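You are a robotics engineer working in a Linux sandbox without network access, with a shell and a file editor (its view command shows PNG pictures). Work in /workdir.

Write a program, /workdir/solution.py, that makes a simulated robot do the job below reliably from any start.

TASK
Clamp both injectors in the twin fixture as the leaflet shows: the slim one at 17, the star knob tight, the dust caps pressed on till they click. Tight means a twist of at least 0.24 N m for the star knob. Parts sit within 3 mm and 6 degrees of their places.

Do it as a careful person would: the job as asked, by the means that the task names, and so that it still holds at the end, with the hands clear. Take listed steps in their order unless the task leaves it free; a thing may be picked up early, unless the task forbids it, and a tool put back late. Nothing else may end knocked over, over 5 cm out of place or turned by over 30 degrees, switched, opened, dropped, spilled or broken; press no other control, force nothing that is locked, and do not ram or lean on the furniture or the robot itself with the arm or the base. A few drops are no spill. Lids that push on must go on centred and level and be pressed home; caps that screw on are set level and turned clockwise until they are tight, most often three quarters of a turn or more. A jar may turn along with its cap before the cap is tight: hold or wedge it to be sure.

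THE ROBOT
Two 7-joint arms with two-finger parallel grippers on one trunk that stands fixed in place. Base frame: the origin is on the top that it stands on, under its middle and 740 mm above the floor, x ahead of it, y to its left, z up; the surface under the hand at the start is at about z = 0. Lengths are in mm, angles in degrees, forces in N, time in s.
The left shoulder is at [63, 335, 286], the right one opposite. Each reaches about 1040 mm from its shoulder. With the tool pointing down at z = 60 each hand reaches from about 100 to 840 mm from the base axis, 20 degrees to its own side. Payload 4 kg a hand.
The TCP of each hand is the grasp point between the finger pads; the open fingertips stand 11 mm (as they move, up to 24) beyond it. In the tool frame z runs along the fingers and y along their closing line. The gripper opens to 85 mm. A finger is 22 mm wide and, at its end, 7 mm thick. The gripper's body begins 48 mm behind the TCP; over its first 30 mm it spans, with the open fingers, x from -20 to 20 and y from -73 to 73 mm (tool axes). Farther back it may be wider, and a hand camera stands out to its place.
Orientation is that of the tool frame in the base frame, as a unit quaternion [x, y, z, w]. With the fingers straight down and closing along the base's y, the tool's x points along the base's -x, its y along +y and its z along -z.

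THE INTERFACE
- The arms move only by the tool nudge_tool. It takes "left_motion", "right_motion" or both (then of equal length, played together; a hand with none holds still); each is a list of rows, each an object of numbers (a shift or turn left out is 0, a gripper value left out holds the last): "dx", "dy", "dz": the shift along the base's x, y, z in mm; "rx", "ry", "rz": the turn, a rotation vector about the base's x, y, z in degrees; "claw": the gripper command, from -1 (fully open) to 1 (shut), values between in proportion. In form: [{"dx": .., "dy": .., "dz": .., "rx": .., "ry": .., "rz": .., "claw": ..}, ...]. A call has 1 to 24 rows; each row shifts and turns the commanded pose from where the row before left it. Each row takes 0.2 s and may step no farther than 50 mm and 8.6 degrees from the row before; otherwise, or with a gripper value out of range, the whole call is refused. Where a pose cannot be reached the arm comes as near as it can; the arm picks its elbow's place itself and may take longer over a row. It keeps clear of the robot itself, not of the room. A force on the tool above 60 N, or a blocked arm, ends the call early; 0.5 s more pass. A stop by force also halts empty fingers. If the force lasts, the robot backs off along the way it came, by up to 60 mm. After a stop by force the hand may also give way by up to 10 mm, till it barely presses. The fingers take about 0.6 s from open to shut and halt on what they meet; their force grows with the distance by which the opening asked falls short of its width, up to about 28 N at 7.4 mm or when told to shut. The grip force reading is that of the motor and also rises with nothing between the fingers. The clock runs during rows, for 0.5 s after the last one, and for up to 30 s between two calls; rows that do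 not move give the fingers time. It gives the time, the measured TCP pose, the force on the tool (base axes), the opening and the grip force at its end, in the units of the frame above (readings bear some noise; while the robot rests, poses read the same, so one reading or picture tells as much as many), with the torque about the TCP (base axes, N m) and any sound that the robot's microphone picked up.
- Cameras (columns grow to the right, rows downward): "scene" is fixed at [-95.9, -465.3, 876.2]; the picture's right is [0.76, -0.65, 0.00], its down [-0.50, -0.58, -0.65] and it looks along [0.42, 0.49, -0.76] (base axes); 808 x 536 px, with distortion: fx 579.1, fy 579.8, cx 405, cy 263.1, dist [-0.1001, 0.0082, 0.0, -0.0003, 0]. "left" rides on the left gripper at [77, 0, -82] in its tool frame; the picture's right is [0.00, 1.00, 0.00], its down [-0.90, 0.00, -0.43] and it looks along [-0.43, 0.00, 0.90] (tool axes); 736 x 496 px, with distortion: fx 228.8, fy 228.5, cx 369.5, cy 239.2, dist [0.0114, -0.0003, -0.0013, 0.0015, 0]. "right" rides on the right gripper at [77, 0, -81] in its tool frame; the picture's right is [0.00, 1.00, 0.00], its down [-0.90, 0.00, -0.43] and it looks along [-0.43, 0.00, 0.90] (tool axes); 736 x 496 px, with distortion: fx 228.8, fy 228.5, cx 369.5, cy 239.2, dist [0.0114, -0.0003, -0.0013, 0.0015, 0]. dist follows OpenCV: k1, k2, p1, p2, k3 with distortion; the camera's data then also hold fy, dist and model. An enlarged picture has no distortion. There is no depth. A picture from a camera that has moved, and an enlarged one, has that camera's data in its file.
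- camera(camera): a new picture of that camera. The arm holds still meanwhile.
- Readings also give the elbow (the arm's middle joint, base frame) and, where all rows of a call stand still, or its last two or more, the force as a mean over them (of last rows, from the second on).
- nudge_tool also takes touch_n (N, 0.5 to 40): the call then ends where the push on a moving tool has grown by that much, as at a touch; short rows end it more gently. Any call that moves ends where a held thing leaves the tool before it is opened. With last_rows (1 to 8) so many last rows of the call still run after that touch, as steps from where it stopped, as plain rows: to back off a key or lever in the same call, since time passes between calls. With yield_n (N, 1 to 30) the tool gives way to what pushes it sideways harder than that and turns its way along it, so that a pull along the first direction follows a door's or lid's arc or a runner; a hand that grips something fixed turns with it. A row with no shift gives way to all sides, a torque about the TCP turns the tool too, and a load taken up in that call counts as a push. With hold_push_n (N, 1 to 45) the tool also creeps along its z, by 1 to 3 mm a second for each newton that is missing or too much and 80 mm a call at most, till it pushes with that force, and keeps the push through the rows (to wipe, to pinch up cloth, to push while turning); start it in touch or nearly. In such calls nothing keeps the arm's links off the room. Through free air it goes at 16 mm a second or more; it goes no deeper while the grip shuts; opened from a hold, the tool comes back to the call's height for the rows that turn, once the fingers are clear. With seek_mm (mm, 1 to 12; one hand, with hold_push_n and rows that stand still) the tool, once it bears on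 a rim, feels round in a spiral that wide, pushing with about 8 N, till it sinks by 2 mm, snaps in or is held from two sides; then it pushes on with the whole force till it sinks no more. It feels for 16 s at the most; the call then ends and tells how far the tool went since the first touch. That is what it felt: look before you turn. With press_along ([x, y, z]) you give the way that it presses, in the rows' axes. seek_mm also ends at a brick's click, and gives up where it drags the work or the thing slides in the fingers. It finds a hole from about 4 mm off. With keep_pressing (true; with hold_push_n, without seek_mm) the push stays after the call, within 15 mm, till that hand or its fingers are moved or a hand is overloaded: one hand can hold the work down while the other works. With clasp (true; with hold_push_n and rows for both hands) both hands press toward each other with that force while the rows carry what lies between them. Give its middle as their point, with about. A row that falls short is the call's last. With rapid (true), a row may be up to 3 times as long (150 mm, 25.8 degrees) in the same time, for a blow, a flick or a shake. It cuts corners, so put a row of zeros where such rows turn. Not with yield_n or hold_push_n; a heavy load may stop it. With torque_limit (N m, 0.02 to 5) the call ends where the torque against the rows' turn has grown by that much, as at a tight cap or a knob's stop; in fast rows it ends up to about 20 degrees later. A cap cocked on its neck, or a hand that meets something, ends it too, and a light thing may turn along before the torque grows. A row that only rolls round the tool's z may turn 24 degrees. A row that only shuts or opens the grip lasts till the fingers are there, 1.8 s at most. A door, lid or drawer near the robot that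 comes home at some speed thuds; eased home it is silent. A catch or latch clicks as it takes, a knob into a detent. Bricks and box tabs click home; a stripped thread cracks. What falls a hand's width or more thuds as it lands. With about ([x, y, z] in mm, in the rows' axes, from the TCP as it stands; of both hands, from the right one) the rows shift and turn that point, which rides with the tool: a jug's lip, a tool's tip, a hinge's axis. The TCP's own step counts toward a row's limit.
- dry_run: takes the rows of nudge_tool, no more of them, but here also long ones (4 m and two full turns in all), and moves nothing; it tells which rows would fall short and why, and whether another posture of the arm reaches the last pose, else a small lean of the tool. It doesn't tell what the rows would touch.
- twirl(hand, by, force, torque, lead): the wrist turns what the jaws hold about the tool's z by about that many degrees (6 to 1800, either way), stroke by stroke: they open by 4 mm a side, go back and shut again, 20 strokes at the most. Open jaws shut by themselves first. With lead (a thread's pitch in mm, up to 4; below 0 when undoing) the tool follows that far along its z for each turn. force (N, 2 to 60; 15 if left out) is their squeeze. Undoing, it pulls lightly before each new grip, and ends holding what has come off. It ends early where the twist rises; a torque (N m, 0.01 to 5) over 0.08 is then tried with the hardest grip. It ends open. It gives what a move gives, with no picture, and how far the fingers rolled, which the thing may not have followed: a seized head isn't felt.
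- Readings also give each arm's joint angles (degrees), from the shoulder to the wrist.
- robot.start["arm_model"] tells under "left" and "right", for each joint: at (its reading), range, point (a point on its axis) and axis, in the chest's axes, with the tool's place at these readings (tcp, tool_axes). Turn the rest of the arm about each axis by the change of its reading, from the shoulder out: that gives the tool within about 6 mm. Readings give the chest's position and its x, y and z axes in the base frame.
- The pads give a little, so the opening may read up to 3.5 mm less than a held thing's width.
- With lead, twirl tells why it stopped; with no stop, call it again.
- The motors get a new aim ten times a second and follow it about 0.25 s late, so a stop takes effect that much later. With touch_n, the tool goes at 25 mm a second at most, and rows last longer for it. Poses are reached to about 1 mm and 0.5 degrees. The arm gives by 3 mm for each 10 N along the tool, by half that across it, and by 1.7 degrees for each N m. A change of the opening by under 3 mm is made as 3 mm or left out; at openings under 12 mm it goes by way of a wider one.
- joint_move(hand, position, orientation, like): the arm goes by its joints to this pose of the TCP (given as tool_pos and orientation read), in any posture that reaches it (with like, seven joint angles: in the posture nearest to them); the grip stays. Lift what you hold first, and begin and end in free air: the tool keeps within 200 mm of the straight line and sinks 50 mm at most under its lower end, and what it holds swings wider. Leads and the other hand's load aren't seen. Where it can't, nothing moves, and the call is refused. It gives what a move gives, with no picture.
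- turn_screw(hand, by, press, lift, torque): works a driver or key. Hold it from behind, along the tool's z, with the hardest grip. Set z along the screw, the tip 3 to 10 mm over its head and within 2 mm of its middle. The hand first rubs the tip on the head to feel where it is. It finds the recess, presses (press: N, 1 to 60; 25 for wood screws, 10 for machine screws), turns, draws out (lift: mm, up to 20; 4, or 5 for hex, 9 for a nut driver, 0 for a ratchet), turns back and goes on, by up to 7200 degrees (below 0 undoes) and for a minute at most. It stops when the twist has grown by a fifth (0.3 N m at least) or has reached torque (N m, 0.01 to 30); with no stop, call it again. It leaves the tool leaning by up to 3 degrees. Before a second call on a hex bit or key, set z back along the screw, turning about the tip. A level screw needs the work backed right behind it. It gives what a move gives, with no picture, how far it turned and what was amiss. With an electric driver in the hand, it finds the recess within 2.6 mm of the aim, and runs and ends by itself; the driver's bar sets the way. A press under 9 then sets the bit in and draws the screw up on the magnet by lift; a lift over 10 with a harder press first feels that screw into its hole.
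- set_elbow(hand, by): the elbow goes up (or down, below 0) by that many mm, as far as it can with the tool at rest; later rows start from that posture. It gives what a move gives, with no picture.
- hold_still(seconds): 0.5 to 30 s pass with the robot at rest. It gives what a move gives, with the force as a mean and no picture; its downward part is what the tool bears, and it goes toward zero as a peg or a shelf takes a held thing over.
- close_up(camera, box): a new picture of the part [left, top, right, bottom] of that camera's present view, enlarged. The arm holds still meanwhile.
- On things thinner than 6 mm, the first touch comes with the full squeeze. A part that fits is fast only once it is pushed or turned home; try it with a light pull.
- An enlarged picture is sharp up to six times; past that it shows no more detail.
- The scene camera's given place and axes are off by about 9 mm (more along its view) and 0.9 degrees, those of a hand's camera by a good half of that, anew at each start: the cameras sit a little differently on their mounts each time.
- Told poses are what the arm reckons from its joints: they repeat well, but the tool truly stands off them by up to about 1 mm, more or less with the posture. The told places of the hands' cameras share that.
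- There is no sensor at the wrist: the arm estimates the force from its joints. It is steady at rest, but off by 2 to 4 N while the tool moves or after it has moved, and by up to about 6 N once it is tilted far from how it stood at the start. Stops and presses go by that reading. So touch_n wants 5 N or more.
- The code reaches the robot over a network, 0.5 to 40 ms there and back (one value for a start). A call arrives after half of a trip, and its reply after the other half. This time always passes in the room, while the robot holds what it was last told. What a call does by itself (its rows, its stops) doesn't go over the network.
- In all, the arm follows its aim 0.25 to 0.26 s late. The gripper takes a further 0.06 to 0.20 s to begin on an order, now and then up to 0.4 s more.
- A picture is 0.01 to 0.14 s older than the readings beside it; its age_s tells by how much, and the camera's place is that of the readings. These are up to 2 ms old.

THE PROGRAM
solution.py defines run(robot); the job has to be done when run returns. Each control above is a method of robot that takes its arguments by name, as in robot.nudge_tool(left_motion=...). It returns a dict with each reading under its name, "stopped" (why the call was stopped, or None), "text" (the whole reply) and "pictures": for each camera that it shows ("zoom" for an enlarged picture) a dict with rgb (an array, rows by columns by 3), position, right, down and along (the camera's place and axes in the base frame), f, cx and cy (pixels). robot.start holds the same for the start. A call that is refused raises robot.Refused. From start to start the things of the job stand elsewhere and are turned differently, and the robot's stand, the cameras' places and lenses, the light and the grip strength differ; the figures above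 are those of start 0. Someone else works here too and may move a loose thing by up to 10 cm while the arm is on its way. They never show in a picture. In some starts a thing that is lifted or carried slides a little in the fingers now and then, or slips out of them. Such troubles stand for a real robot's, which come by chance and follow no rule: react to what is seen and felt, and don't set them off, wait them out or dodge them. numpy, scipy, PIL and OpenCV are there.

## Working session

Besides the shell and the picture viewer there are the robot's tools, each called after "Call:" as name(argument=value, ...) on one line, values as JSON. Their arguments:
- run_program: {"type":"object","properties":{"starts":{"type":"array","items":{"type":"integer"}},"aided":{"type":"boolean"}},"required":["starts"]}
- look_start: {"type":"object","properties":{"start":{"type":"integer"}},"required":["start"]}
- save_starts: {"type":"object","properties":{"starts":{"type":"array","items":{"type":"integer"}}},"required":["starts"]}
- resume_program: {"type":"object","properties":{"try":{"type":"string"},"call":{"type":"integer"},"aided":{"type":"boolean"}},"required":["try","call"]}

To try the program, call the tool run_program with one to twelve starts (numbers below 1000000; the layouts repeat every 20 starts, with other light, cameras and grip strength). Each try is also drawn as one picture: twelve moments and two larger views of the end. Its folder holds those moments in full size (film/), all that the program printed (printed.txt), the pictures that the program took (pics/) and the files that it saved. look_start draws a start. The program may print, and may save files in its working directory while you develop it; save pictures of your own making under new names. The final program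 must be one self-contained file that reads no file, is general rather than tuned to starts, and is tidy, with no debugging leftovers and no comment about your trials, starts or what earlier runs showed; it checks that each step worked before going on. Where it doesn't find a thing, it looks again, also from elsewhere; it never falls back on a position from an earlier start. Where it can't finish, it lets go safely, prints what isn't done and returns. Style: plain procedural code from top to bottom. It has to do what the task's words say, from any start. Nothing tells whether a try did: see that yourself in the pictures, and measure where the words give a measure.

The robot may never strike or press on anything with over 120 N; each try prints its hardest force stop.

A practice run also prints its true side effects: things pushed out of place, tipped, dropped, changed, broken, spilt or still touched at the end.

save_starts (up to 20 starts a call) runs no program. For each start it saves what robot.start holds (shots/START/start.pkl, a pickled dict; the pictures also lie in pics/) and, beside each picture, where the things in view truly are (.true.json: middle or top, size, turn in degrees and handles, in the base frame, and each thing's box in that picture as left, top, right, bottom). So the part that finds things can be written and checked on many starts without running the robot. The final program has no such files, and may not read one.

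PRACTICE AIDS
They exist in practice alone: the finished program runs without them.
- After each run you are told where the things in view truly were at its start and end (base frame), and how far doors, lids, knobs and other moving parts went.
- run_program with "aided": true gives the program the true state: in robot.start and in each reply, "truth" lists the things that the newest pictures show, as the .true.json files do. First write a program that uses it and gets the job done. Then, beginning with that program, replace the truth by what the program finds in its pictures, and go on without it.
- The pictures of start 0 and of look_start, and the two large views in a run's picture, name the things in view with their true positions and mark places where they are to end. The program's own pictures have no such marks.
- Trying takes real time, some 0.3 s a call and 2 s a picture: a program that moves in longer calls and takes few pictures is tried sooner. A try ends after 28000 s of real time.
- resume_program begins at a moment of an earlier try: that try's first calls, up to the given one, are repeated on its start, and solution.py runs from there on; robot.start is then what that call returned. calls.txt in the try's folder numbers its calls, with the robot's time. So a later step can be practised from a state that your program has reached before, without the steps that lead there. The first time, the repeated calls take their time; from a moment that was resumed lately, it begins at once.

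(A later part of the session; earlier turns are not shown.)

```bash
cd /workdir; sed -n 830,1200p solution.py
```

```text
    picture = job["robot"].close_up(camera=hand, box=box)["pictures"]["zoom"]
    axes = Rotation.from_matrix(np.array([picture["right"], picture["down"], picture["along"]]).T).as_matrix()
    view = {"rgb": picture["rgb"], "hand": hand, "tool": tool, "width": opening(job, hand), "fields": {},
            "log": np.log(cv2.GaussianBlur(picture["rgb"].astype(np.float32), (0, 0), 0.8) + 25),
            "told": (np.array(picture["position"], float), axes), "told_f": picture["f"],
            "centre": np.array([picture["cx"], picture["cy"]])}
    correct_view(view, lens)
    view["depth"] = hand_depth(view, tool, view["width"])
    if points is None and "table" not in lens:
        lens["table"] = table_colour(view)
    view["table"] = lens.get("table")
    return view


def corners_of(kind, pose, margin=0.0):
    points = to_world(pose, np.concatenate(solid_corners(SHAPES[kind])))
    return np.concatenate([points + shift for shift in np.r_[LEVEL[:2], -LEVEL[:2]] * margin])


def adjust_camera(views, lens, fixture):
    """Fits a camera's errors and the fixture's pose to several views of the fixture at once."""
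    mounts = np.concatenate([np.c_[view["tool"][1], LEVEL] for view in views] + [0.3 * np.eye(6)])
    gaps = np.concatenate([view["told"][0] - compose(view["tool"], MOUNT)[0] for view in views] + [np.zeros(6)])
    lens["bias"] = np.linalg.lstsq(mounts, gaps, rcond=None)[0][3:]
    values, doubts = np.zeros(13), np.array([5, 5, 9, 0.7, 0.7, 0.7, 0.004, 20, 20, 0.7, 0, 0, 5])
    guesses = []
    for view in views:
        pose = search([view], FIXTURE, [adjusted(fixture, np.r_[0, 0, z, 0, 0, yaw]) for z in (-12, -6, 0, 6, 12)
                                        for yaw in (-1.5, 0, 1.5)], grid((18, 18, 0), 1.5), 1.5)
        guesses.append(refine([view], FIXTURE, pose, (4, 4, 4, 1, 1, 1), 3))
    for reach in (2.0, 2.0, 1.2, 0.8):
        pairs = []
        for view, pose in zip(views, guesses):
            edges = outline(view, FIXTURE, pose)
            pixels, normals = edge_pixels(view, edges, pose)
            span = max(1.5, reach * scale_at(view, pose[0]))
            targets, found = nearest_edges(view, pixels, normals, span)
            pairs.append((view, edges[found, :3], targets[found], normals[found] / span))

        def misfit(trial):
            lens["errors"] = trial[:7]
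            for view in views:
                correct_view(view, lens)
            pose = adjusted(fixture, trial[7:])
            return np.concatenate([((project(view, to_world(pose, points)) - targets) * normals).sum(1)
                                   for view, points, targets, normals in pairs])

        values = solve(misfit, solve(misfit, values, doubts, 2.0), doubts, 0.3)
        misfit(values)
        guesses = [adjusted(fixture, values[7:])] * len(views)
    return guesses[0]


def red_votes(views, fixture):
    """How much more red, the mark of bore 17, the views show at the fixture's +x end than at the other."""
    votes = 0.0
    for view, end, face in itertools.product(views, (1, -1), (1, -1)):
        spots = to_world(fixture, grid((12, 0, 6), 2) + (end * BORE_OFFSET, face * 28.2, 18))
        spots = spots[is_seen(view, spots, [(FIXTURE, fixture)])]
        if len(spots):
            votes += end * sample(colour_mask(view, "red"), project(view, spots)).sum()
    return votes


def calibrate(job, hand, rough):
    """Looks at the fixture from all round. Keeps its pose as this hand sees it and returns the votes for its +x end."""
    maps, points = obstacle_maps(job), hand_points(FULLY_OPEN)
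    bearing, views = heading(rough[0] - SHOULDERS[hand]), []
    turns = [(35, 0), (90, -14), (145, 14), (215, -14), (270, 14), (325, 0)]
    for twist, tilt in turns if hand == "left" else turns[::-1]:
        axes = pointing(bearing + twist, tilt)
        choices = [(rough[0] + (0, 0, 215) + out * pointing(bearing + twist)[:, 0], axes) for out in (40, 0, -40)]
        goal = next((pose for pose in choices if strain(hand, pose) < np.inf and room(maps, points, pose) >= 15), None)
        if goal is not None and travel(job, hand, goal):
            views.append(take_picture(job, hand, corners_of("fixture", rough, 10)))
    if len(views) >= 4:
        pose = adjust_camera(views, job["lenses"][hand], rough)
        if agreement(views, FIXTURE, pose)[0] > 0.5:
            job["fixture"][hand] = pose
            return red_votes(views, pose)
    return 0.0


def survey_stop(hand, x, y):
    yaw = 180 + np.clip(heading(np.array([x, y]) - SHOULDERS[hand][:2]), -40, 40) * (x < 200)
    return hand, (np.array([x, y, 340.0]), pointing(yaw))


def go_to_look(job, hand, pose):
    make_way_for(job, hand)
    if opening(job, hand) < FULLY_OPEN - 3:
        set_opening(job, hand, FULLY_OPEN)
    return can_visit(job, hand, [pose]) and travel(job, hand, pose)


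def survey_view(job, hand, x, y):
    go_to_look(job, *survey_stop(hand, x, y))
    return take_picture(job, hand)


def note_furniture(job, views, fixture):
    """Starts the list of known things with the fixture and the leaflet. The wall is behind the leaflet."""
    job["things"] = [{"kind": "fixture", "pose": fixture}]
    leaflet = find_leaflet(views, fixture)
    if leaflet:
        job["things"].append({"kind": "leaflet", "pose": leaflet})
        job["wall"] = standing(corners_of("leaflet", leaflet)[:, 0].max(), 0)


def get_bearings(job):
    """Finds the fixture and the leaflet, calibrates both cameras, and returns wide views of the whole table."""
    take_posture(job, "right", PARKED["right"])
    job["parked"].add("right")
    take_posture(job, *survey_stop(*SURVEY[0]))
    wide, votes, job["fixture"] = [], 0.0, {}
    for hand in ("left", "right"):
        wide += [survey_view(job, *stop) for stop in SURVEY if stop[0] == hand]
        rough = job["fixture"]["left"] if hand == "right" else find_fixture(wide)
        if rough is None:
            return None
        note_furniture(job, wide, rough)
        for _ in range(2):
            if hand not in job["fixture"]:
                votes += calibrate(job, hand, standing(*rough[0][:2], 0, heading(rough[1][:, 0])))
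        if hand not in job["fixture"]:
            return None
        for view in wide:
            correct_view(view, job["lenses"][view["hand"]])
    if abs(votes) <= 8:
        return None
    toward_red = standing(0, 0, 0, 180 * (votes < 0))
    job["fixture"] = {hand: compose(pose, toward_red) for hand, pose in job["fixture"].items()}
    return wide


# ---------------------------------------------------------------- the parts
# length: along the axis. grips: places for the pads, each as its height on the axis and the width there; the first
# is for an upright part, the others for a fallen one. mouth: the foot's height where it first meets the fixture.
# seat: its height when home. rim: a face that the fingertips may meet before that. host: what it goes onto.
# tilt: how far the tool may tilt there. leans: how it can rest on a level top. look: the colour, height, length and
# width of its patch in a wide view.

SLEEVE = {"length": 32, "grips": [(24, 34.8), (26, 34.8)], "mouth": 74, "seat": 54, "host": "chamber", "tilt": 24,
          "leans": (0, 77, 90, 180)}
INJECTOR = {"length": 120, "mouth": 84, "seat": 35, "rim": 86, "tilt": 62, "leans": (88,), "contrast": 0.77,
            "look": ("covered", 10, 120, 20)}
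STEM_AND_NUT = [(101, 13.7), (79, 23), (103, 13.7)]
PARTS = {
    "chamber": {"length": 60, "grips": [(48, 32), (30, 32), (47, 32), (13, 32)], "mouth": 58, "seat": 14, "rim": 58,
                "host": "fixture", "tilt": 24, "leans": (0, 90, 180), "look": ("blue", 30, 32, 32)},
    "ring": {"length": 10, "grips": [(14, 25.7), (8, 25.7)], "mouth": 74, "seat": 43, "rim": 74,
             "host": "chamber", "tilt": 3, "leans": (0, 90), "look": ("copper", 7, 26, 26)},
    "narrow sleeve": dict(SLEEVE, look=("red", 22, 35, 35)),
    "wide sleeve": dict(SLEEVE, look=("yellow", 22, 35, 35)),
    "slim injector": dict(INJECTOR, grips=STEM_AND_NUT + [(56, 17), (30, 17)], host="narrow sleeve"),
    "thick injector": dict(INJECTOR, grips=STEM_AND_NUT + [(56, 21), (30, 21)], host="wide sleeve"),
    "bridge": {"length": 10, "grips": [(7, 28)], "mouth": 155, "seat": 123,
               "host": "fixture", "tilt": 12, "leans": (0, 90), "look": ("yellow", 21, 136, 28)},
    "washer": {"length": 4, "grips": [(6, 25.2), (5, 25.2)], "mouth": 150, "seat": 133, "rim": 133,
               "host": "fixture", "tilt": 3, "leans": (0,), "look": ("covered", 2, 26, 26)},
    "knob": {"length": 30, "grips": [(23, 35), (23, 35)], "mouth": 150, "seat": 137, "contrast": 0.85,
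             "host": "fixture", "tilt": 3, "leans": (0, 70, 90, 180), "look": ("black", 24, 36, 36)},
    "cap": {"length": 16, "grips": [(14, 18.6), (11, 18.6)], "mouth": 155, "seat": 141,
            "host": "injector", "tilt": 18, "leans": (0, 92, 180), "look": ("yellow", 10, 19, 19)},
}
AT_17, AT_21, AT_STUD = BORE_OFFSET, -BORE_OFFSET, 0.0
PLACE_NAMES = {AT_17: "at 17", AT_21: "at 21", AT_STUD: "on the stud"}
STEPS = [("chamber", AT_17), ("chamber", AT_21), ("ring", AT_17), ("ring", AT_21),
         ("narrow sleeve", AT_17), ("wide sleeve", AT_21), ("slim injector", AT_17), ("thick injector", AT_21),
         ("bridge", AT_STUD), ("washer", AT_STUD), ("knob", AT_STUD), ("cap", AT_17), ("cap", AT_21)]
HOLDERS = {
    "rack": {"parts": [("slim injector", 34, 4), ("thick injector", -34, 4)], "look": ("grey", 45, 124, 48),
             "yaws": [end + extra for end in (0, 180) for extra in (-6, -3, 0, 3, 6)]},
    "rest": {"parts": [("bridge", 0, 13)], "look": PARTS["bridge"]["look"], "yaws": (-6, -3, 0, 3, 6)},
    "perch": {"parts": [("washer", 0, 12)], "look": ("grey", 7, 44, 38), "yaws": range(0, 180, 12)},
}
HOLDER_OF = {part: kind for kind, holder in HOLDERS.items() for part, _, _ in holder["parts"]}
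KNOB_YAWS = range(0, 51, 6)
THREAD_DEPTH = 9.0


def seat_pose(job, hand, kind, place):
    return compose(job["fixture"][hand], standing(place, 0, PARTS[kind]["seat"]))


def yaws_of(kind):
    """The turns about its axis in which a part looks different."""
    return KNOB_YAWS if kind == "knob" else (0,)


def thread_of(kind):
    """The shift from its seat to where a part rests before it is screwed down."""
    return (THREAD_DEPTH if kind == "knob" else 0.0) * UP


def middle_of(kind, pose):
    return to_world(pose, PARTS[kind]["length"] / 2 * UP)


def resting(kind, axes, point):
    """The pose with the given axes that has a part's middle over a point and its lowest edge at that height."""
    pose = (point - middle_of(kind, (np.zeros(3), axes)), axes)
    return shifted(pose, (point[2] - corners_of(kind, pose)[:, 2].min()) * UP)


def is_level(pose):
    return min(lean_of(pose), 180 - lean_of(pose)) < 9


def count_of(job, kind):
    return sum(thing["kind"] == kind for thing in job["things"])


def forget(job, thing):
    job["things"] = [other for other in job["things"] if other is not thing]


# ---------------------------------------------------------------- taking stock

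def free_cells(job):
    """The cells of the table where nothing known stands."""
    return widened(height_map(items_of(job) + [ROBOT, (WALL, job["wall"])]), 6) == 0


def brightness(views, pose):
    """How light the upper body of a standing injector looks."""
    spots = to_world(pose, np.outer(np.arange(56, 82, 2), UP))
    return np.mean([sample(view["log"], project(view, spots)).mean() for view in best_views(views, spots[0])])


def spot_things(job, views, wanted):
    """Adds the best match in wide views for each wanted kind of holder or standing part to the known things."""
    found, free = [], free_cells(job)
    for kind in set(wanted):
        if kind in HOLDERS:
            holder = HOLDERS[kind]
            shape = join(SHAPES[kind], *[placed(SHAPES[part], x, z) for part, x, z in holder["parts"]])
            matches = candidates(views, shape, holder["look"], free, 7, holder["yaws"])
        else:
            matches = candidates(views, SHAPES[kind], PARTS[kind]["look"], free, 5, yaws_of(kind))
        found += [(score + 0.3 * (kind in ("rest", "rack")), kind, pose) for score, pose in matches if score > 0.7]
    wanted = list(wanted)
    for _, kind, pose in ranked(found):
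        if kind in wanted and height_at(free_cells(job), pose[0]):
            wanted.remove(kind)
            if kind == "rack" and np.less(*[brightness(views, compose(pose, standing(x, 0, 4))) for x in (34, -34)]):
                pose = compose(pose, standing(0, 0, 0, 180))
            job["things"].append({"kind": kind, "pose": pose})
            for part, x, z in HOLDERS.get(kind, {}).get("parts", []):
                if not count_of(job, part):
                    job["things"].append({"kind": part, "pose": compose(pose, standing(x, 0, z))})


def take_stock(job, views):
    """Maps the table from the wide views: the job's things, other things, and the bare spots."""
    note_furniture(job, views, job["fixture"]["left"])
    spot_things(job, views, [*HOLDERS, *[kind for kind, _ in STEPS if kind not in HOLDER_OF]])
    for view in views:
        other = unexplained(view, "covered", items_of(job) + [ROBOT])
        view["masks"]["other"] = other > 0
    other = (colour_map(views, "other", 0) > 0.8) & (widened(height_map([ROBOT]), 60) == 0)
    job["clutter"] = ndimage.binary_opening(other, iterations=2) * np.float32(70)
    job["bare"] = ndimage.binary_closing(colour_map(views, "bare", 0) > 0.5, iterations=2)
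    job["table"] = ndimage.binary_closing(job["bare"] | (height_map(items_of(job) + [ROBOT]) > 0), iterations=8)


# ---------------------------------------------------------------- measuring a part from close by

def screens_for(job, thing):
    return [item for item in items_of(job, thing) if np.linalg.norm((item[1][0] - thing["pose"][0])[:2]) < 200]


def likeness(view, kind, pose, screens=()):
    """How well a view shows a part at a pose, by its edges. It is 0 where the part's colour is missing."""
    spots = outline(view, SHAPES[kind], pose, screens)[:, :3]
    if len(spots) < 20:
        return 0.0
    if kind == "knob" and not is_level(pose):  # Any dark straight edge would pass for its side.
        spots = grid((7, 7, 12), 3.5) + 15 * UP
    coloured = cv2.dilate(colour_mask(view, PARTS[kind]["look"][0]), np.ones((9, 9)))
    share = sample(coloured, project(view, to_world(pose, spots))).mean()
    return agreement([view], SHAPES[kind], pose, screens)[0] * (share > 0.19) / PARTS[kind].get("contrast", 1)


def turned(kind, pose, axes):
    """A part's pose after a turn about its middle."""
    middle = middle_of(kind, pose)
    return middle + axes @ (pose[0] - middle), axes @ pose[1]


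def fit_resting(view, kind, pose, span, screens, settled=True):
    """Fits a part within span of a pose, as (score, pose). An unsettled part may also lean or lie higher."""
    free_yaw = kind == "bridge" or not is_level(pose)
    poses = [turned(kind, pose, turn(z=yaw)) for yaw in ((-6, -4, -2, 0, 2, 4, 6) if free_yaw else (0,))]
    if kind == "knob":
        poses = [compose(other, standing(0, 0, 0, yaw)) for other in poses[::3] for yaw in KNOB_YAWS]
    elif "injector" in kind and is_level(pose) and not settled:
        poses += [turned(kind, pose, turn(*lean) @ pose[1].T) for lean in grid((5, 5, 0), 2.5)]
    pose = search([view], SHAPES[kind], poses, grid((span, span, 0), 0.8), 0.8, screens)
    lean = 3.0 if not settled else 1.0 if "injector" in kind or not is_level(pose) else 0.0
    doubts = (2, 2, 0.7 if settled else 2, lean, lean, 3 * (free_yaw or kind == "knob"))
    pose = refine([view], SHAPES[kind], pose, doubts, 0.9 if settled else 1.6, screens)
    return likeness(view, kind, pose, screens), pose


def measure_resting(job, hand, thing, span, least=0.42):
    """Looks closely for a part within span of where it should be, and keeps its pose if it is there."""
    kind, pose = thing["kind"], thing["pose"]
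    view, screens = take_picture(job, hand, corners_of(kind, pose, span + 4)), screens_for(job, thing)
    odd_lean = min(abs(lean_of(pose) - lean) for lean in PARTS[kind]["leans"])
    on_table = corners_of(kind, pose)[:, 2].min() < 2 and odd_lean < 2
    fits = [fit_resting(view, kind, pose, span, screens, on_table or "fell" not in thing)]
    if "fell" in thing and kind in ("chamber", "cap"):
        score, reverse = fit_resting(view, kind, turned(kind, pose, turn(*(180 * pose[1][:, 1]))), span, screens)
        fits.append((score - 0.02, reverse))
    score, pose = best_of(fits)
    if score > least:
        thing["pose"] = pose
    return score > least


def measure_held(view, thing):
    """Finds how a part lies in the fingers, where it may have slid or swung. Tells whether it is there."""
    kind, tool = thing["kind"], view["tool"]
    shape, before = SHAPES[kind], compose(tool, thing["in_hand"])
    pivot = (fingertip(thing["width"]) - 8) * UP
    swings = [turn(y=angle) for angle in (-4, 4, -8, 8, -13, 13, -19, 19)] + [turn(x=angle) for angle in (-9, 9)]
    swung = [compose(tool, compose((pivot - swing @ pivot, swing), thing["in_hand"])) for swing in swings]
    level = np.c_[np.cross(tool[1][:, 1], UP), tool[1][:, 1], UP]
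    reach = 8 + PARTS[kind]["length"] / 8
    falls, slides = [grid((span, 0.8, reach), 0.8, level) - (reach - 5) * UP for span in (0.8, 9)]
    spin = 2.0 if kind == "knob" else 0.7 if kind == "bridge" else 0.0
    spun, fits = [compose(before, standing(0, 0, 0, yaw)) for yaw in yaws_of(kind)], []
    for surprise, pose in ((0, before), (0.02, search([view], shape, spun, falls, 0.8)),
                           (0.07, search([view], shape, [before], slides, 0.8)),
                           (0.13, search([view], shape, swung, slides, 0.8))):
        pose = refine([view], shape, pose, (1.2, 1, 1.2, 0.5, 1, spin), 1.2, axes=tool[1])
        fits.append((agreement([view], shape, pose)[0] - surprise, pose))
    pose = best_of(fits)[1]
    if agreement([view], shape, pose)[0] < 0.4:
        return False
    thing["in_hand"] = compose(inverse(tool), pose)
    return True


def measure_target(job, view, thing, place):
    """The seat's pose, corrected by what the view shows of the part or the fixture that it lies on."""
    hand, host = view["hand"], PARTS[thing["kind"]]["host"]
    if host == "injector":
        host = "slim injector" if place == AT_17 else "thick injector"
    guess = job["fixture"][hand] if host == "fixture" else seat_pose(job, hand, host, place)
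    screens = [(SHAPES[other["kind"]], other["pose"]) for other in job["things"]
               if other["kind"] != host and ("seated" in other or other["kind"] == "fixture")]
    screens.append((SHAPES[thing["kind"]], compose(view["tool"], thing["in_hand"])))
    pose = search([view], SHAPES[host], [guess], grid((1.5, 1.5, 0), 0.5), 0.5, screens)
    pose = refine([view], SHAPES[host], pose, (0.7, 0.7, 0, 0, 0, 0), 0.7, screens)
    score, count = agreement([view], SHAPES[host], pose, screens)
    return shifted(seat_pose(job, hand, thing["kind"], place), (pose[0] - guess[0]) * (score > 0.4 and count > 30))


def is_seated(job, hand, thing, place):
    """Looks whether a part that was let go sits in its seat."""
    kind, seat = thing["kind"], seat_pose(job, hand, thing["kind"], place)
    view = take_picture(job, hand, corners_of(kind, seat, 6))
    shape, screens = SHAPES[kind], screens_for(job, thing)
    poses = [compose(seat, standing(0, 0, 0, yaw)) for yaw in yaws_of(kind)]
    pose = search([view], shape, poses, grid((1, 1, 8), 0.5), 0.5, screens)
    pose = refine([view], shape, pose, (0.5, 0.5, 2, 1, 1, 3 * (kind in ("knob", "bridge"))), 0.7, screens)
    return likeness(view, kind, pose, screens) > 0.42 and abs(pose[0][2] - seat[0][2]) < 4
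```

```bash
cd /workdir; sed -n 1200,1600p solution.py
```

```text
# ---------------------------------------------------------------- looking for a part that has gone

DULL = ("black", "covered")
ODD_LEANS = {"bridge": (4, 8, 13, 19, 26, 40, 57, 72), "ring": (18, 40, 65), "washer": (18, 40, 65),
             "injector": (50, 62, 72, 80, 97, 106, 117), "other": (16, 35, 55, 73, 107, 125, 145, 164)}


def lose(job, thing, near):
    """Notes that a part is no longer where it was, and round which point to look for it."""
    forget(job, thing)
    job["lost"].append({"kind": thing["kind"], "pose": thing["pose"], "near": np.r_[near[:2], 0.0],
                        "looks": thing.get("looks", 0)})


def ground_point(view, pixel, heights):
    """Where the ray through a pixel first meets a height map."""
    ray = view["camera"][1] @ unit(np.r_[pixel - view["centre"], view["f"]])
    points = view["camera"][0] + np.outer(np.arange(60, 800, 2.0), ray)
    below = points[:, 2] < height_at(heights, points)
    return points[below.argmax()] if below.any() else None


def suspects(job, view, lost):
    """The places of patches in a wide view that have a lost part's colour and about its size, likeliest first."""
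    part = PARTS[lost["kind"]]
    colour, _, length, width = part["look"]
    items = [(SHAPES[thing["kind"]], thing["pose"]) for thing in job["things"]
             if colour in DULL or thing["kind"] not in ("fixture", *HOLDERS)] + [ROBOT] * (colour in DULL)
    mask = cv2.morphologyEx(unexplained(view, colour, items).astype(np.uint8), cv2.MORPH_CLOSE, np.ones((5, 5)))
    _, _, stats, middles = cv2.connectedComponentsWithStats(cv2.morphologyEx(mask, cv2.MORPH_OPEN, np.ones((2, 2))))
    heights = height_map(items_of(job)) + min(part["length"], width) / 2
    possible = job["table"] & ((job["clutter"] == 0) | (lost["pose"] is None))
    found = []
    for area, pixel in zip(stats[1:, cv2.CC_STAT_AREA], middles[1:]):
        point = ground_point(view, pixel, heights)
        if point is not None and unit(view["camera"][0] - point)[2] > 0.55 and height_at(possible, point):
            size = area / scale_at(view, point) ** 2 / (max(length, part["length"]) * width)
            if 0.1 < size < 3:
                found.append((np.linalg.norm(point - lost["near"]) / 200 + abs(np.log(size)), point))
    return [point for _, point in sorted(found, key=lambda entry: entry[0])[:4]]


def hiding_places(job, lost):
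    """Points on the fixture and the holders, where a small dull part doesn't stand out: at first only those near by."""
    points = [point for thing in job["things"] if thing["kind"] in ("fixture", *HOLDERS)
              for point in to_world(thing["pose"], grid(SHAPES[thing["kind"]]["boxes"][0][1] * (1, 1, 0), 35))]
    heights, reach = ndimage.minimum_filter(height_map(items_of(job)), 7), np.inf if lost["looks"] > 1 else 75
    points = sorted(points, key=lambda point: np.linalg.norm(point - lost["near"]))
    return [np.r_[point[:2], height_at(heights, point)] for point in points
            if np.linalg.norm(point - lost["near"]) < reach]


def sight_is_free(heights, point, tool):
    line = point + np.outer(np.arange(45, 200, 5), unit(compose(tool, MOUNT)[0] - point))
    return (line[:, 2] > height_at(heights, line)).all()


def lookouts(job, point, distance):
    """The (hand, pose) pairs from which a camera sees a point from about a distance: one for each side, best first."""
    maps, points, found = obstacle_maps(job), hand_points(FULLY_OPEN), []
    for hand, yaw, tilt, farther in itertools.product(SHOULDERS, range(0, 360, 30), (0, -20, 20, 40), (0, 60, 130)):
        axes = pointing(yaw, tilt)
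        pose = (point - axes @ (50, 0, distance + farther + MOUNT[0][2]), axes)
        found.append((strain(hand, pose) + (abs(tilt) + farther) / 4 + 8 * (hand in job["parked"]), yaw, hand, pose))
    chosen = {}
    for cost, yaw, hand, pose in sorted(found, key=lambda entry: entry[0]):
        if (cost < np.inf and len(chosen) < 3 and all(abs((yaw - other + 180) % 360 - 180) > 80 for other in chosen)
                and room(maps, points, pose) >= 15 and sight_is_free(maps[0], point, pose)):
            chosen[yaw] = (hand, pose)
    return list(chosen.values())


def come_close(job, point, side):
    """Brings a camera near a point, unless one is there, and returns its hand, or None if neither can see it."""
    for hand in SHOULDERS:
        tool = tool_pose(job, hand)
        x, y, z = to_local(tool, point)
        if -10 < x < 130 and abs(y) < 70 and 70 < z < 170 and sight_is_free(height_map(items_of(job)), point, tool):
            return hand
    stops = lookouts(job, point, 200)
    for hand, pose in stops[side % 3:] + stops[:side % 3]:
        if go_to_look(job, hand, pose):
            return hand
    return None


def fit_fallen(view, kind, point, span, leans, screens, settled):
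    """The best fit of a part within span of a point, on the table or on what stands there, as (score, pose)."""
    size = max(PARTS[kind]["length"], PARTS[kind]["look"][2])
    step, support = 1.2 + size / 90, ndimage.minimum_filter(height_map(screens), 3)
    shifts, fits = grid((span, span, 0), step), []
    for lean in leans:
        spins = np.arange(0, 360, min(20, 600 / size)) if lean % 180 or kind == "bridge" else [0]
        tries = []
        for yaw in KNOB_YAWS if kind == "knob" and not lean % 180 else spins:
            tipped = turn(x=lean) if kind == "bridge" and lean > 30 else turn(y=lean)
            pose = resting(kind, turn(z=yaw) @ tipped, np.r_[point[:2], 0])
            corners = corners_of(kind, pose)[::9]
            under = corners[corners[:, 2] < np.median(corners[:, 2]) + 3] + shifts[:, None]
            lifts = (height_at(support, under) - under[..., 2]).max(1)
            buried = np.any([is_inside(shape, to_local(place, under + UP), 2).any(1) for shape, place in screens]
                            + [lifts < -np.inf], 0)
            places = np.r_[shifts[~buried], (shifts + np.outer(lifts, UP))[buried | (lifts > 1)]]
            tries.append(best_shift([view], SHAPES[kind], pose, places, step))
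        fits += ranked(tries)[:2]
    return best_of([fit_resting(view, kind, pose, 2.4, screens, settled) for _, pose in ranked(fits)[:6]])


def examine(job, lost, point, leaning):
    """Looks from close by whether a lost part rests near a point, level or leaning on something. Returns its pose."""
    kind, hand = lost["kind"], come_close(job, point, lost["looks"] - 1)
    if hand is None:
        return None
    size = max(PARTS[kind]["length"], PARTS[kind]["look"][2])
    span = 14 + size / 5
    view = take_picture(job, hand, point + grid((span + size / 2, span + size / 2, 0), span + size / 2))
    screens = screens_for(job, {"pose": (point, LEVEL)})
    score, pose = fit_fallen(view, kind, point, span, PARTS[kind]["leans"], screens, True)
    beside_something = height_at(widened(height_map(screens), size / 2 + span), point) > 0
    if leaning and beside_something and score < (0.86 if kind == "bridge" else 0.7):
        leans = ODD_LEANS.get(kind.split()[-1], ODD_LEANS["other"])
        other = fit_fallen(view, kind, point, span, leans, screens, False)
        score, pose = best_of([(score, pose), (other[0] - 0.06, other[1])])
    twins = [thing["pose"] for thing in job["things"] if thing["kind"] == kind and "seated" in thing]
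    if any(np.linalg.norm((middle_of(kind, pose) - twin[0])[:2]) < 0.7 * PARTS[kind]["look"][3] for twin in twins):
        return None
    return pose if score > (0.5 if leaning else 0.64) else None


def find_in_place(job, lost):
    """Looks whether a lost part is in a seat near by, or where it stood. Returns it as a thing."""
    kind, family = lost["kind"], lost["kind"].split()[-1]
    taken = [thing.get("seated") for thing in job["things"] if thing["kind"].endswith(family)]
    for place in [place for other, place in STEPS if other.endswith(family) and place not in taken] + [None]:
        pose = lost["pose"] if place is None else shifted(seat_pose(job, "left", kind, place), thread_of(kind))
        if pose is not None and np.linalg.norm((pose[0] - lost["near"])[:2]) < 70:
            thing = {"kind": kind, "pose": pose, "fell": True}
            hand = come_close(job, to_world(pose, PARTS[kind]["length"] * UP), lost["looks"] - 1)
            if hand and measure_resting(job, hand, thing, 2.4, 0.55):
                if (kind, place) in STEPS and kind not in ("knob", "cap") and is_seated(job, hand, thing, place):
                    thing.update(seated=place, pose=seat_pose(job, hand, kind, place))
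                return thing
    return None


def places_to_examine(job, lost):
    """Looks round where a lost part was last seen and, from the second time on, all over the table."""
    height = height_at(widened(height_map(items_of(job)), 30), lost["near"])
    stops = lookouts(job, lost["near"] + height * UP, 380 - 0.7 * height)
    if lost["looks"] > 1:
        survey = [survey_stop(*stop) for stop in SURVEY]
        stops += sorted(survey, key=lambda stop: np.linalg.norm(stop[1][0] - lost["near"]))
    for number, (hand, stop) in enumerate(stops):
        if go_to_look(job, hand, stop):
            yield from [(point, True) for point in suspects(job, take_picture(job, hand), lost)]
        if lost["kind"] in ("knob", "washer") and number == (0 if lost["looks"] == 1 else len(stops) - 1):
            yield from [(point, False) for point in hiding_places(job, lost)]


def find_fallen(job, lost):
    examined = []
    for point, leaning in places_to_examine(job, lost):
        if all(np.linalg.norm(point - other) > 20 for other in examined):
            examined.append(point)
            pose = examine(job, lost, point, leaning)
            if pose:
                return {"kind": lost["kind"], "pose": pose, "fell": True}
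    return None


def look_again(job, lost):
    lost["looks"] += 1
    thing = find_in_place(job, lost) or find_fallen(job, lost)
    if thing:
        job["lost"] = [other for other in job["lost"] if other is not lost]
        job["clutter"] *= widened(height_map([(SHAPES[thing["kind"]], thing["pose"])]), 15) == 0
        job["things"].append(dict(thing, looks=lost["looks"]))


def look_for_holder(job, kind):
    """Surveys the table again for the holder of a part, which may have been moved with it."""
    holder = HOLDER_OF[kind]
    before = job["things"]
    job["things"] = [thing for thing in before if "seated" in thing or "fell" in thing
                     or holder not in (thing["kind"], HOLDER_OF.get(thing["kind"]))]
    spot_things(job, [survey_view(job, *stop) for stop in SURVEY], [holder])
    if count_of(job, holder):
        job["lost"] = [lost for lost in job["lost"] if HOLDER_OF.get(lost["kind"]) != holder]
        job["clutter"] *= widened(height_map(items_of(job)), 15) == 0
    else:
        job["things"] = before


# ---------------------------------------------------------------- planning a carry
# A part that can't go straight to its seat is first stood on a bare spot. One that lies is taken with the tool tilted
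# toward its top and turned upright by a quarter turn; one that is upside down is laid on its side first.

HOVER = 60.0
TILTS = (0, -10, -17, -23, -29, -35, -41, 15, 30, 50, 56, 62)
# Ever tighter ways to grip: the opening to spare, and how far the pads sit above and beside their best place.
GRIP_STYLES = ((16, 0, 0), (9, 0, 0), (9, 3.5, 0), (9, 0, 6), (9, 0, -6), (9, 7, 0))


def kept_above(tool, width, height):
    """A tool pose, raised if the fingertips' lowest corner lies under a height."""
    lowest = to_world(tool, fingertip(width) * UP)[2] - 11 * abs(tool[1][2, 0])
    return shifted(tool, max(0.0, height - lowest) * UP)


def grips_for(kind, pose):
    """The places where the pads can take a part: across its axis or, on a short one that lies, by its ends."""
    part = PARTS[kind]
    grips = [{"at": at, "width": width, "endwise": False} for at, width in part["grips"]]
    if lean_of(pose) < 30:
        return grips[:1]
    if kind == "bridge":
        return []
    ends = {"at": part["length"] / 2, "width": part["length"], "endwise": True}
    return grips[1:] + [ends] * int(abs(lean_of(pose) - 90) < 25 and part["length"] < 70)


def grip_yaw(kind, pose, grip):
    """The yaw, or its opposite, that a grip must have, or None where any will do."""
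    if kind == "bridge":
        return heading(pose[1][:, 0])
    return None if is_level(pose) else heading(pose[1][:, 2]) + 90 * grip["endwise"]


def grip_pose(kind, pose, grip):
    """The tool's pose for taking a part with a grip."""
    yaw, needed = grip["yaw"], grip_yaw(kind, pose, grip)
    axes = pointing(yaw if needed is None else yaw + (needed - yaw + 90) % 180 - 90, grip["tilt"])
    tool = (to_world(pose, grip["at"] * UP) - axes[:, 2] * (fingertip(grip["width"]) - 10), axes)
    if kind == "washer" and grip["tilt"]:  # It is so thin that only the low corner of a tilted pad reaches it.
        tool = shifted(tool, 5 * np.sign(axes[2, 0]) * axes[:, 0])
    tool = kept_above(tool, grip["width"], grip["floor"] + (1.0 if kind == "washer" else 2.5))
    return shifted(tool, grip["lift"] * UP + grip["aside"] * np.cross(axes[:, 1], UP))


def overlap(kind, pose, tool, grip):
    """How deep within the pads the part's axis reaches near the grip."""
    stretch = np.clip(grip["at"] + np.arange(-6, 13, 2), 0, PARTS[kind]["length"])
    line = to_local(tool, to_world(pose, np.outer(stretch, UP)))
    return np.minimum(fingertip(grip["width"]) - line[:, 2], 11 - abs(line[:, 0])).max()


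def pose_cost(hand, tool, maps, grip):
    cost = max(strain(hand, tool), strain(hand, shifted(tool, (HOVER + 40) * UP)))
    margin = room(maps, hand_points(grip["width"], grip["width"] + grip["spare"]), tool) if cost < np.inf else 0
    return cost + 60 / margin if margin else np.inf


def repeats(job, tool):
    """A cost for each time that much the same pose was tried before."""
    return sum(25 for other in job["tried"] if np.linalg.norm(other[0] - tool[0]) < 15
               and np.linalg.norm(turn_vector(other[1] @ tool[1].T)) < 25)


def pick_choices(job, kind, pose, maps, floor=0.0, tilts=TILTS):
    """For each hand, tilt and place on the part, up to two good ways to take a part that rests at a pose."""
    picks = []
    for hand, tilt, (rank, place) in itertools.product(SHOULDERS, tilts, enumerate(grips_for(kind, pose))):
        needed, found = grip_yaw(kind, pose, place), []
        yaws = heading(pose[1][:, 0]) + np.arange(0, 360, 10) if needed is None else (needed, needed + 180)
        for spare, lift, aside in GRIP_STYLES:
            for yaw in yaws if all(pick["cost"] > 50 for pick in found) else ():
                grip = dict(place, yaw=yaw, tilt=tilt, spare=spare, lift=lift, aside=aside, floor=floor)
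                tool = grip_pose(kind, pose, grip)
                cost = pose_cost(hand, tool, maps, grip)
                cost += 16 - spare + 8 * lift + 6 * abs(aside) + 8 * rank + 0.7 * abs(tilt) * is_level(pose)
                if cost < np.inf and (lift == aside == 0 or overlap(kind, pose, tool, grip) > 3):
                    cost += repeats(job, tool) + 3 * (hand in job["parked"])
                    found.append({"cost": cost, "hand": hand, "grip": grip, "pick": tool,
                                  "in_hand": compose(inverse(tool), pose), "lean": lean_of(pose, yaw)})
        picks += sorted(found, key=lambda pick: pick["cost"])[::3][:2]
    return sorted(picks, key=lambda pick: pick["cost"])


def tilt_for(pick, lean):
    """The tool's tilt at which a picked part has a given lean, or None where no tilt gives that."""
    grip = pick["grip"]
    tilt = grip["tilt"] if grip["endwise"] else (grip["tilt"] - pick["lean"] + lean + 180) % 360 - 180
    return tilt if min(TILTS) - 1 < tilt < max(TILTS) + 1 and (lean or not grip["endwise"]) else None


def end_choices(job, kind, pick, lean, point, floor, maps):
    """The plans that bring a picked part to a point with a given lean, best first."""
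    tilt, plans = tilt_for(pick, lean), []
    yaws = heading(job["fixture"]["left"][1][:, 0]) + np.arange(0, 360, 180 if kind == "bridge" and point[2] else 10)
    for yaw in () if tilt is None else yaws:
        target = resting(kind, pointing(yaw, tilt) @ pick["in_hand"][1], point)
        exact = compose(target, inverse(pick["in_hand"]))
        tool = kept_above(exact, pick["grip"]["width"], floor + 3)
        cost = pose_cost(pick["hand"], tool, maps, pick["grip"]) + tool[0][2] - exact[0][2]
        if kind == "knob":  # The wrist needs room for half a turn back.
            cost += abs(arm_coordinates(pick["hand"], tool)[3] - 100) / 4
        if cost < np.inf:
            plans.append(dict(pick, cost=pick["cost"] + cost + 0.1 * max(tilt, 0), end=tool, target=target))
    return sorted(plans, key=lambda plan: plan["cost"])


def free_spots(job, near):
    """Some roomy bare places, well apart and nearest first, where a hand can take a part from straight above."""
    clear = ndimage.distance_transform_edt(free_cells(job) & job["bare"]) * CELL
    spots, chosen = TABLE[::6, ::6][clear[::6, ::6] > 42], []
    for spot in sorted(spots, key=lambda spot: np.linalg.norm(spot - near) - 4 * min(height_at(clear, spot), 80)):
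        in_reach = any(300 < np.linalg.norm((spot - shoulder)[:2]) < 600 for shoulder in SHOULDERS.values())
        if in_reach and len(chosen) < 8 and all(np.linalg.norm(spot - other) > 80 for other in chosen):
            chosen.append(spot)
    return chosen


def seat_maps(job, thing, place):
    """The obstacles round a seat, less the part that the new one goes onto."""
    hosts = [other for other in job["things"] if other.get("seated") == place and thing["kind"] != "ring"
             and other["kind"].endswith(PARTS[thing["kind"]]["host"])]
    return obstacle_maps(job, thing, *hosts)


def plans_to_seat(job, thing, picks, place):
    kind, part, maps = thing["kind"], PARTS[thing["kind"]], seat_maps(job, thing, place)
    return [dict(plan, target=None) for pick in picks
            if abs(pick["grip"]["tilt"] - pick["lean"]) < part["tilt"] and pick["grip"]["at"] > 0.6 * part["length"]
            and not (pick["grip"]["lift"] and kind in ("ring", "washer"))
            for plan in end_choices(job, kind, pick, 0, seat_pose(job, pick["hand"], kind, place)[0],
                                    part.get("rim", 0), maps)[::4][:2]]


def plans_to_stand(job, thing, picks, maps):
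    kind, plans = thing["kind"], []
    spots = free_spots(job, thing["pose"][0]) if "injector" not in kind else []
    for pick in picks:
        options = (end_choices(job, kind, pick, 0, spot, 0, maps)[::4][:2] for spot in spots if len(plans) < 24)
        plans += next(filter(None, options), [])
    return plans


def plans_to_lie(job, thing, picks, maps):
    """The plans that lay a part on its side such that it can be turned upright from there."""
    kind, plans = thing["kind"], []
    if lean_of(thing["pose"]) <= 30:
        return []
    sides = [sign * lean for lean in PARTS[kind]["leans"] for sign in (1, -1) if lean % 180]
    spots, steep = free_spots(job, thing["pose"][0]), (-35, -41, 50, 56)
    for pick, lean, spot in itertools.product(picks, sides, spots):
        if sum(plan["hand"] == pick["hand"] for plan in plans) < 6:
            options = []
            for plan in end_choices(job, kind, pick, lean, spot, 0, maps)[::3]:
                costs = [later["cost"] for later in pick_choices(job, kind, plan["target"], maps, tilts=steep)
                         if tilt_for(later, 0) is not None and later["grip"]["at"] == PARTS[kind]["grips"][1][0]]
                options += [dict(plan, cost=plan["cost"] + min(costs) - 4 * len(costs))] if costs else []
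            plans += sorted(options, key=lambda plan: plan["cost"])[:1]
    return plans


def plan_carry(job, thing, place):
    """Chooses a hand, its grip, and where the part goes next. The robot confirms that the arm can do it."""
    kind, maps = thing["kind"], obstacle_maps(job, thing)
    floor = max(corners_of(kind, thing["pose"])[:, 2].min(), 0) if "fell" in thing else 0.0
    picks = pick_choices(job, kind, thing["pose"], maps, floor)
    for planner, where in ((plans_to_seat, place), (plans_to_stand, maps), (plans_to_lie, maps)):
        plans = sorted(planner(job, thing, picks, where), key=lambda plan: plan["cost"])
        for hand in dict.fromkeys(plan["hand"] for plan in plans):
            make_way_for(job, hand)
            for plan in [plan for plan in plans if plan["hand"] == hand][:14]:
                if can_visit(job, hand, [plan["pick"], plan["end"]]):
                    job["tried"].append(plan["pick"])
                    return plan
    return None


def runs_into(items, points, margin):
    return any(is_inside(dict(shape, bores=[]), to_local(pose, points), -margin).any() for shape, pose in items)


def push_lines(job, thing, items):
    """The free ways for a part to slide, the one into the widest space first, as (its rear, direction, distance)."""
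    kind, pose = thing["kind"], thing["pose"]
    corners, middle, lines = corners_of(kind, pose), middle_of(kind, pose), []
    floor = corners[:, 2].min()
    clear = ndimage.distance_transform_edt(job["table"] & (obstacle_maps(job, thing)[0] < floor + 3)) * CELL
    on_edge = kind == "bridge" and lean_of(pose) > 30
    directions = (grip_yaw(kind, pose, {"endwise": False}) or 0) + np.arange(0, 360, 15)
    for direction, farther in itertools.product(directions, (0, 40, 80)):
        along = turn(z=direction)[:, 0]
        behind = (middle - corners) @ along
        rear = corners[behind > behind.max() - 2].mean(0)
        topple = on_edge and abs(along @ pose[1][:, 0]) < 0.1
        rear[2] = floor + (19 if topple else min(3, PARTS[kind]["length"] / 3))
        distance = farther + (20 if topple else 30 + 0.7 * behind.max())
        space = min(height_at(clear, middle + distance * along), 50) + 40 * topple
        way = corners[::3] + along * np.arange(8, distance, 8)[:, None, None]
        if space > min(height_at(clear, middle), 45) and not runs_into(items, way, -2.5):
            off_centre = abs(np.cross(along, middle - rear)[2])
            lines.append((space - off_centre / 2 - farther / 2, rear, direction, distance))
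    return [line[1:] for line in ranked(lines)]


def plan_push(job, thing):
    """A stroke of the shut fingertips that slides a part which can't be gripped into the open, or lays it flat."""
```

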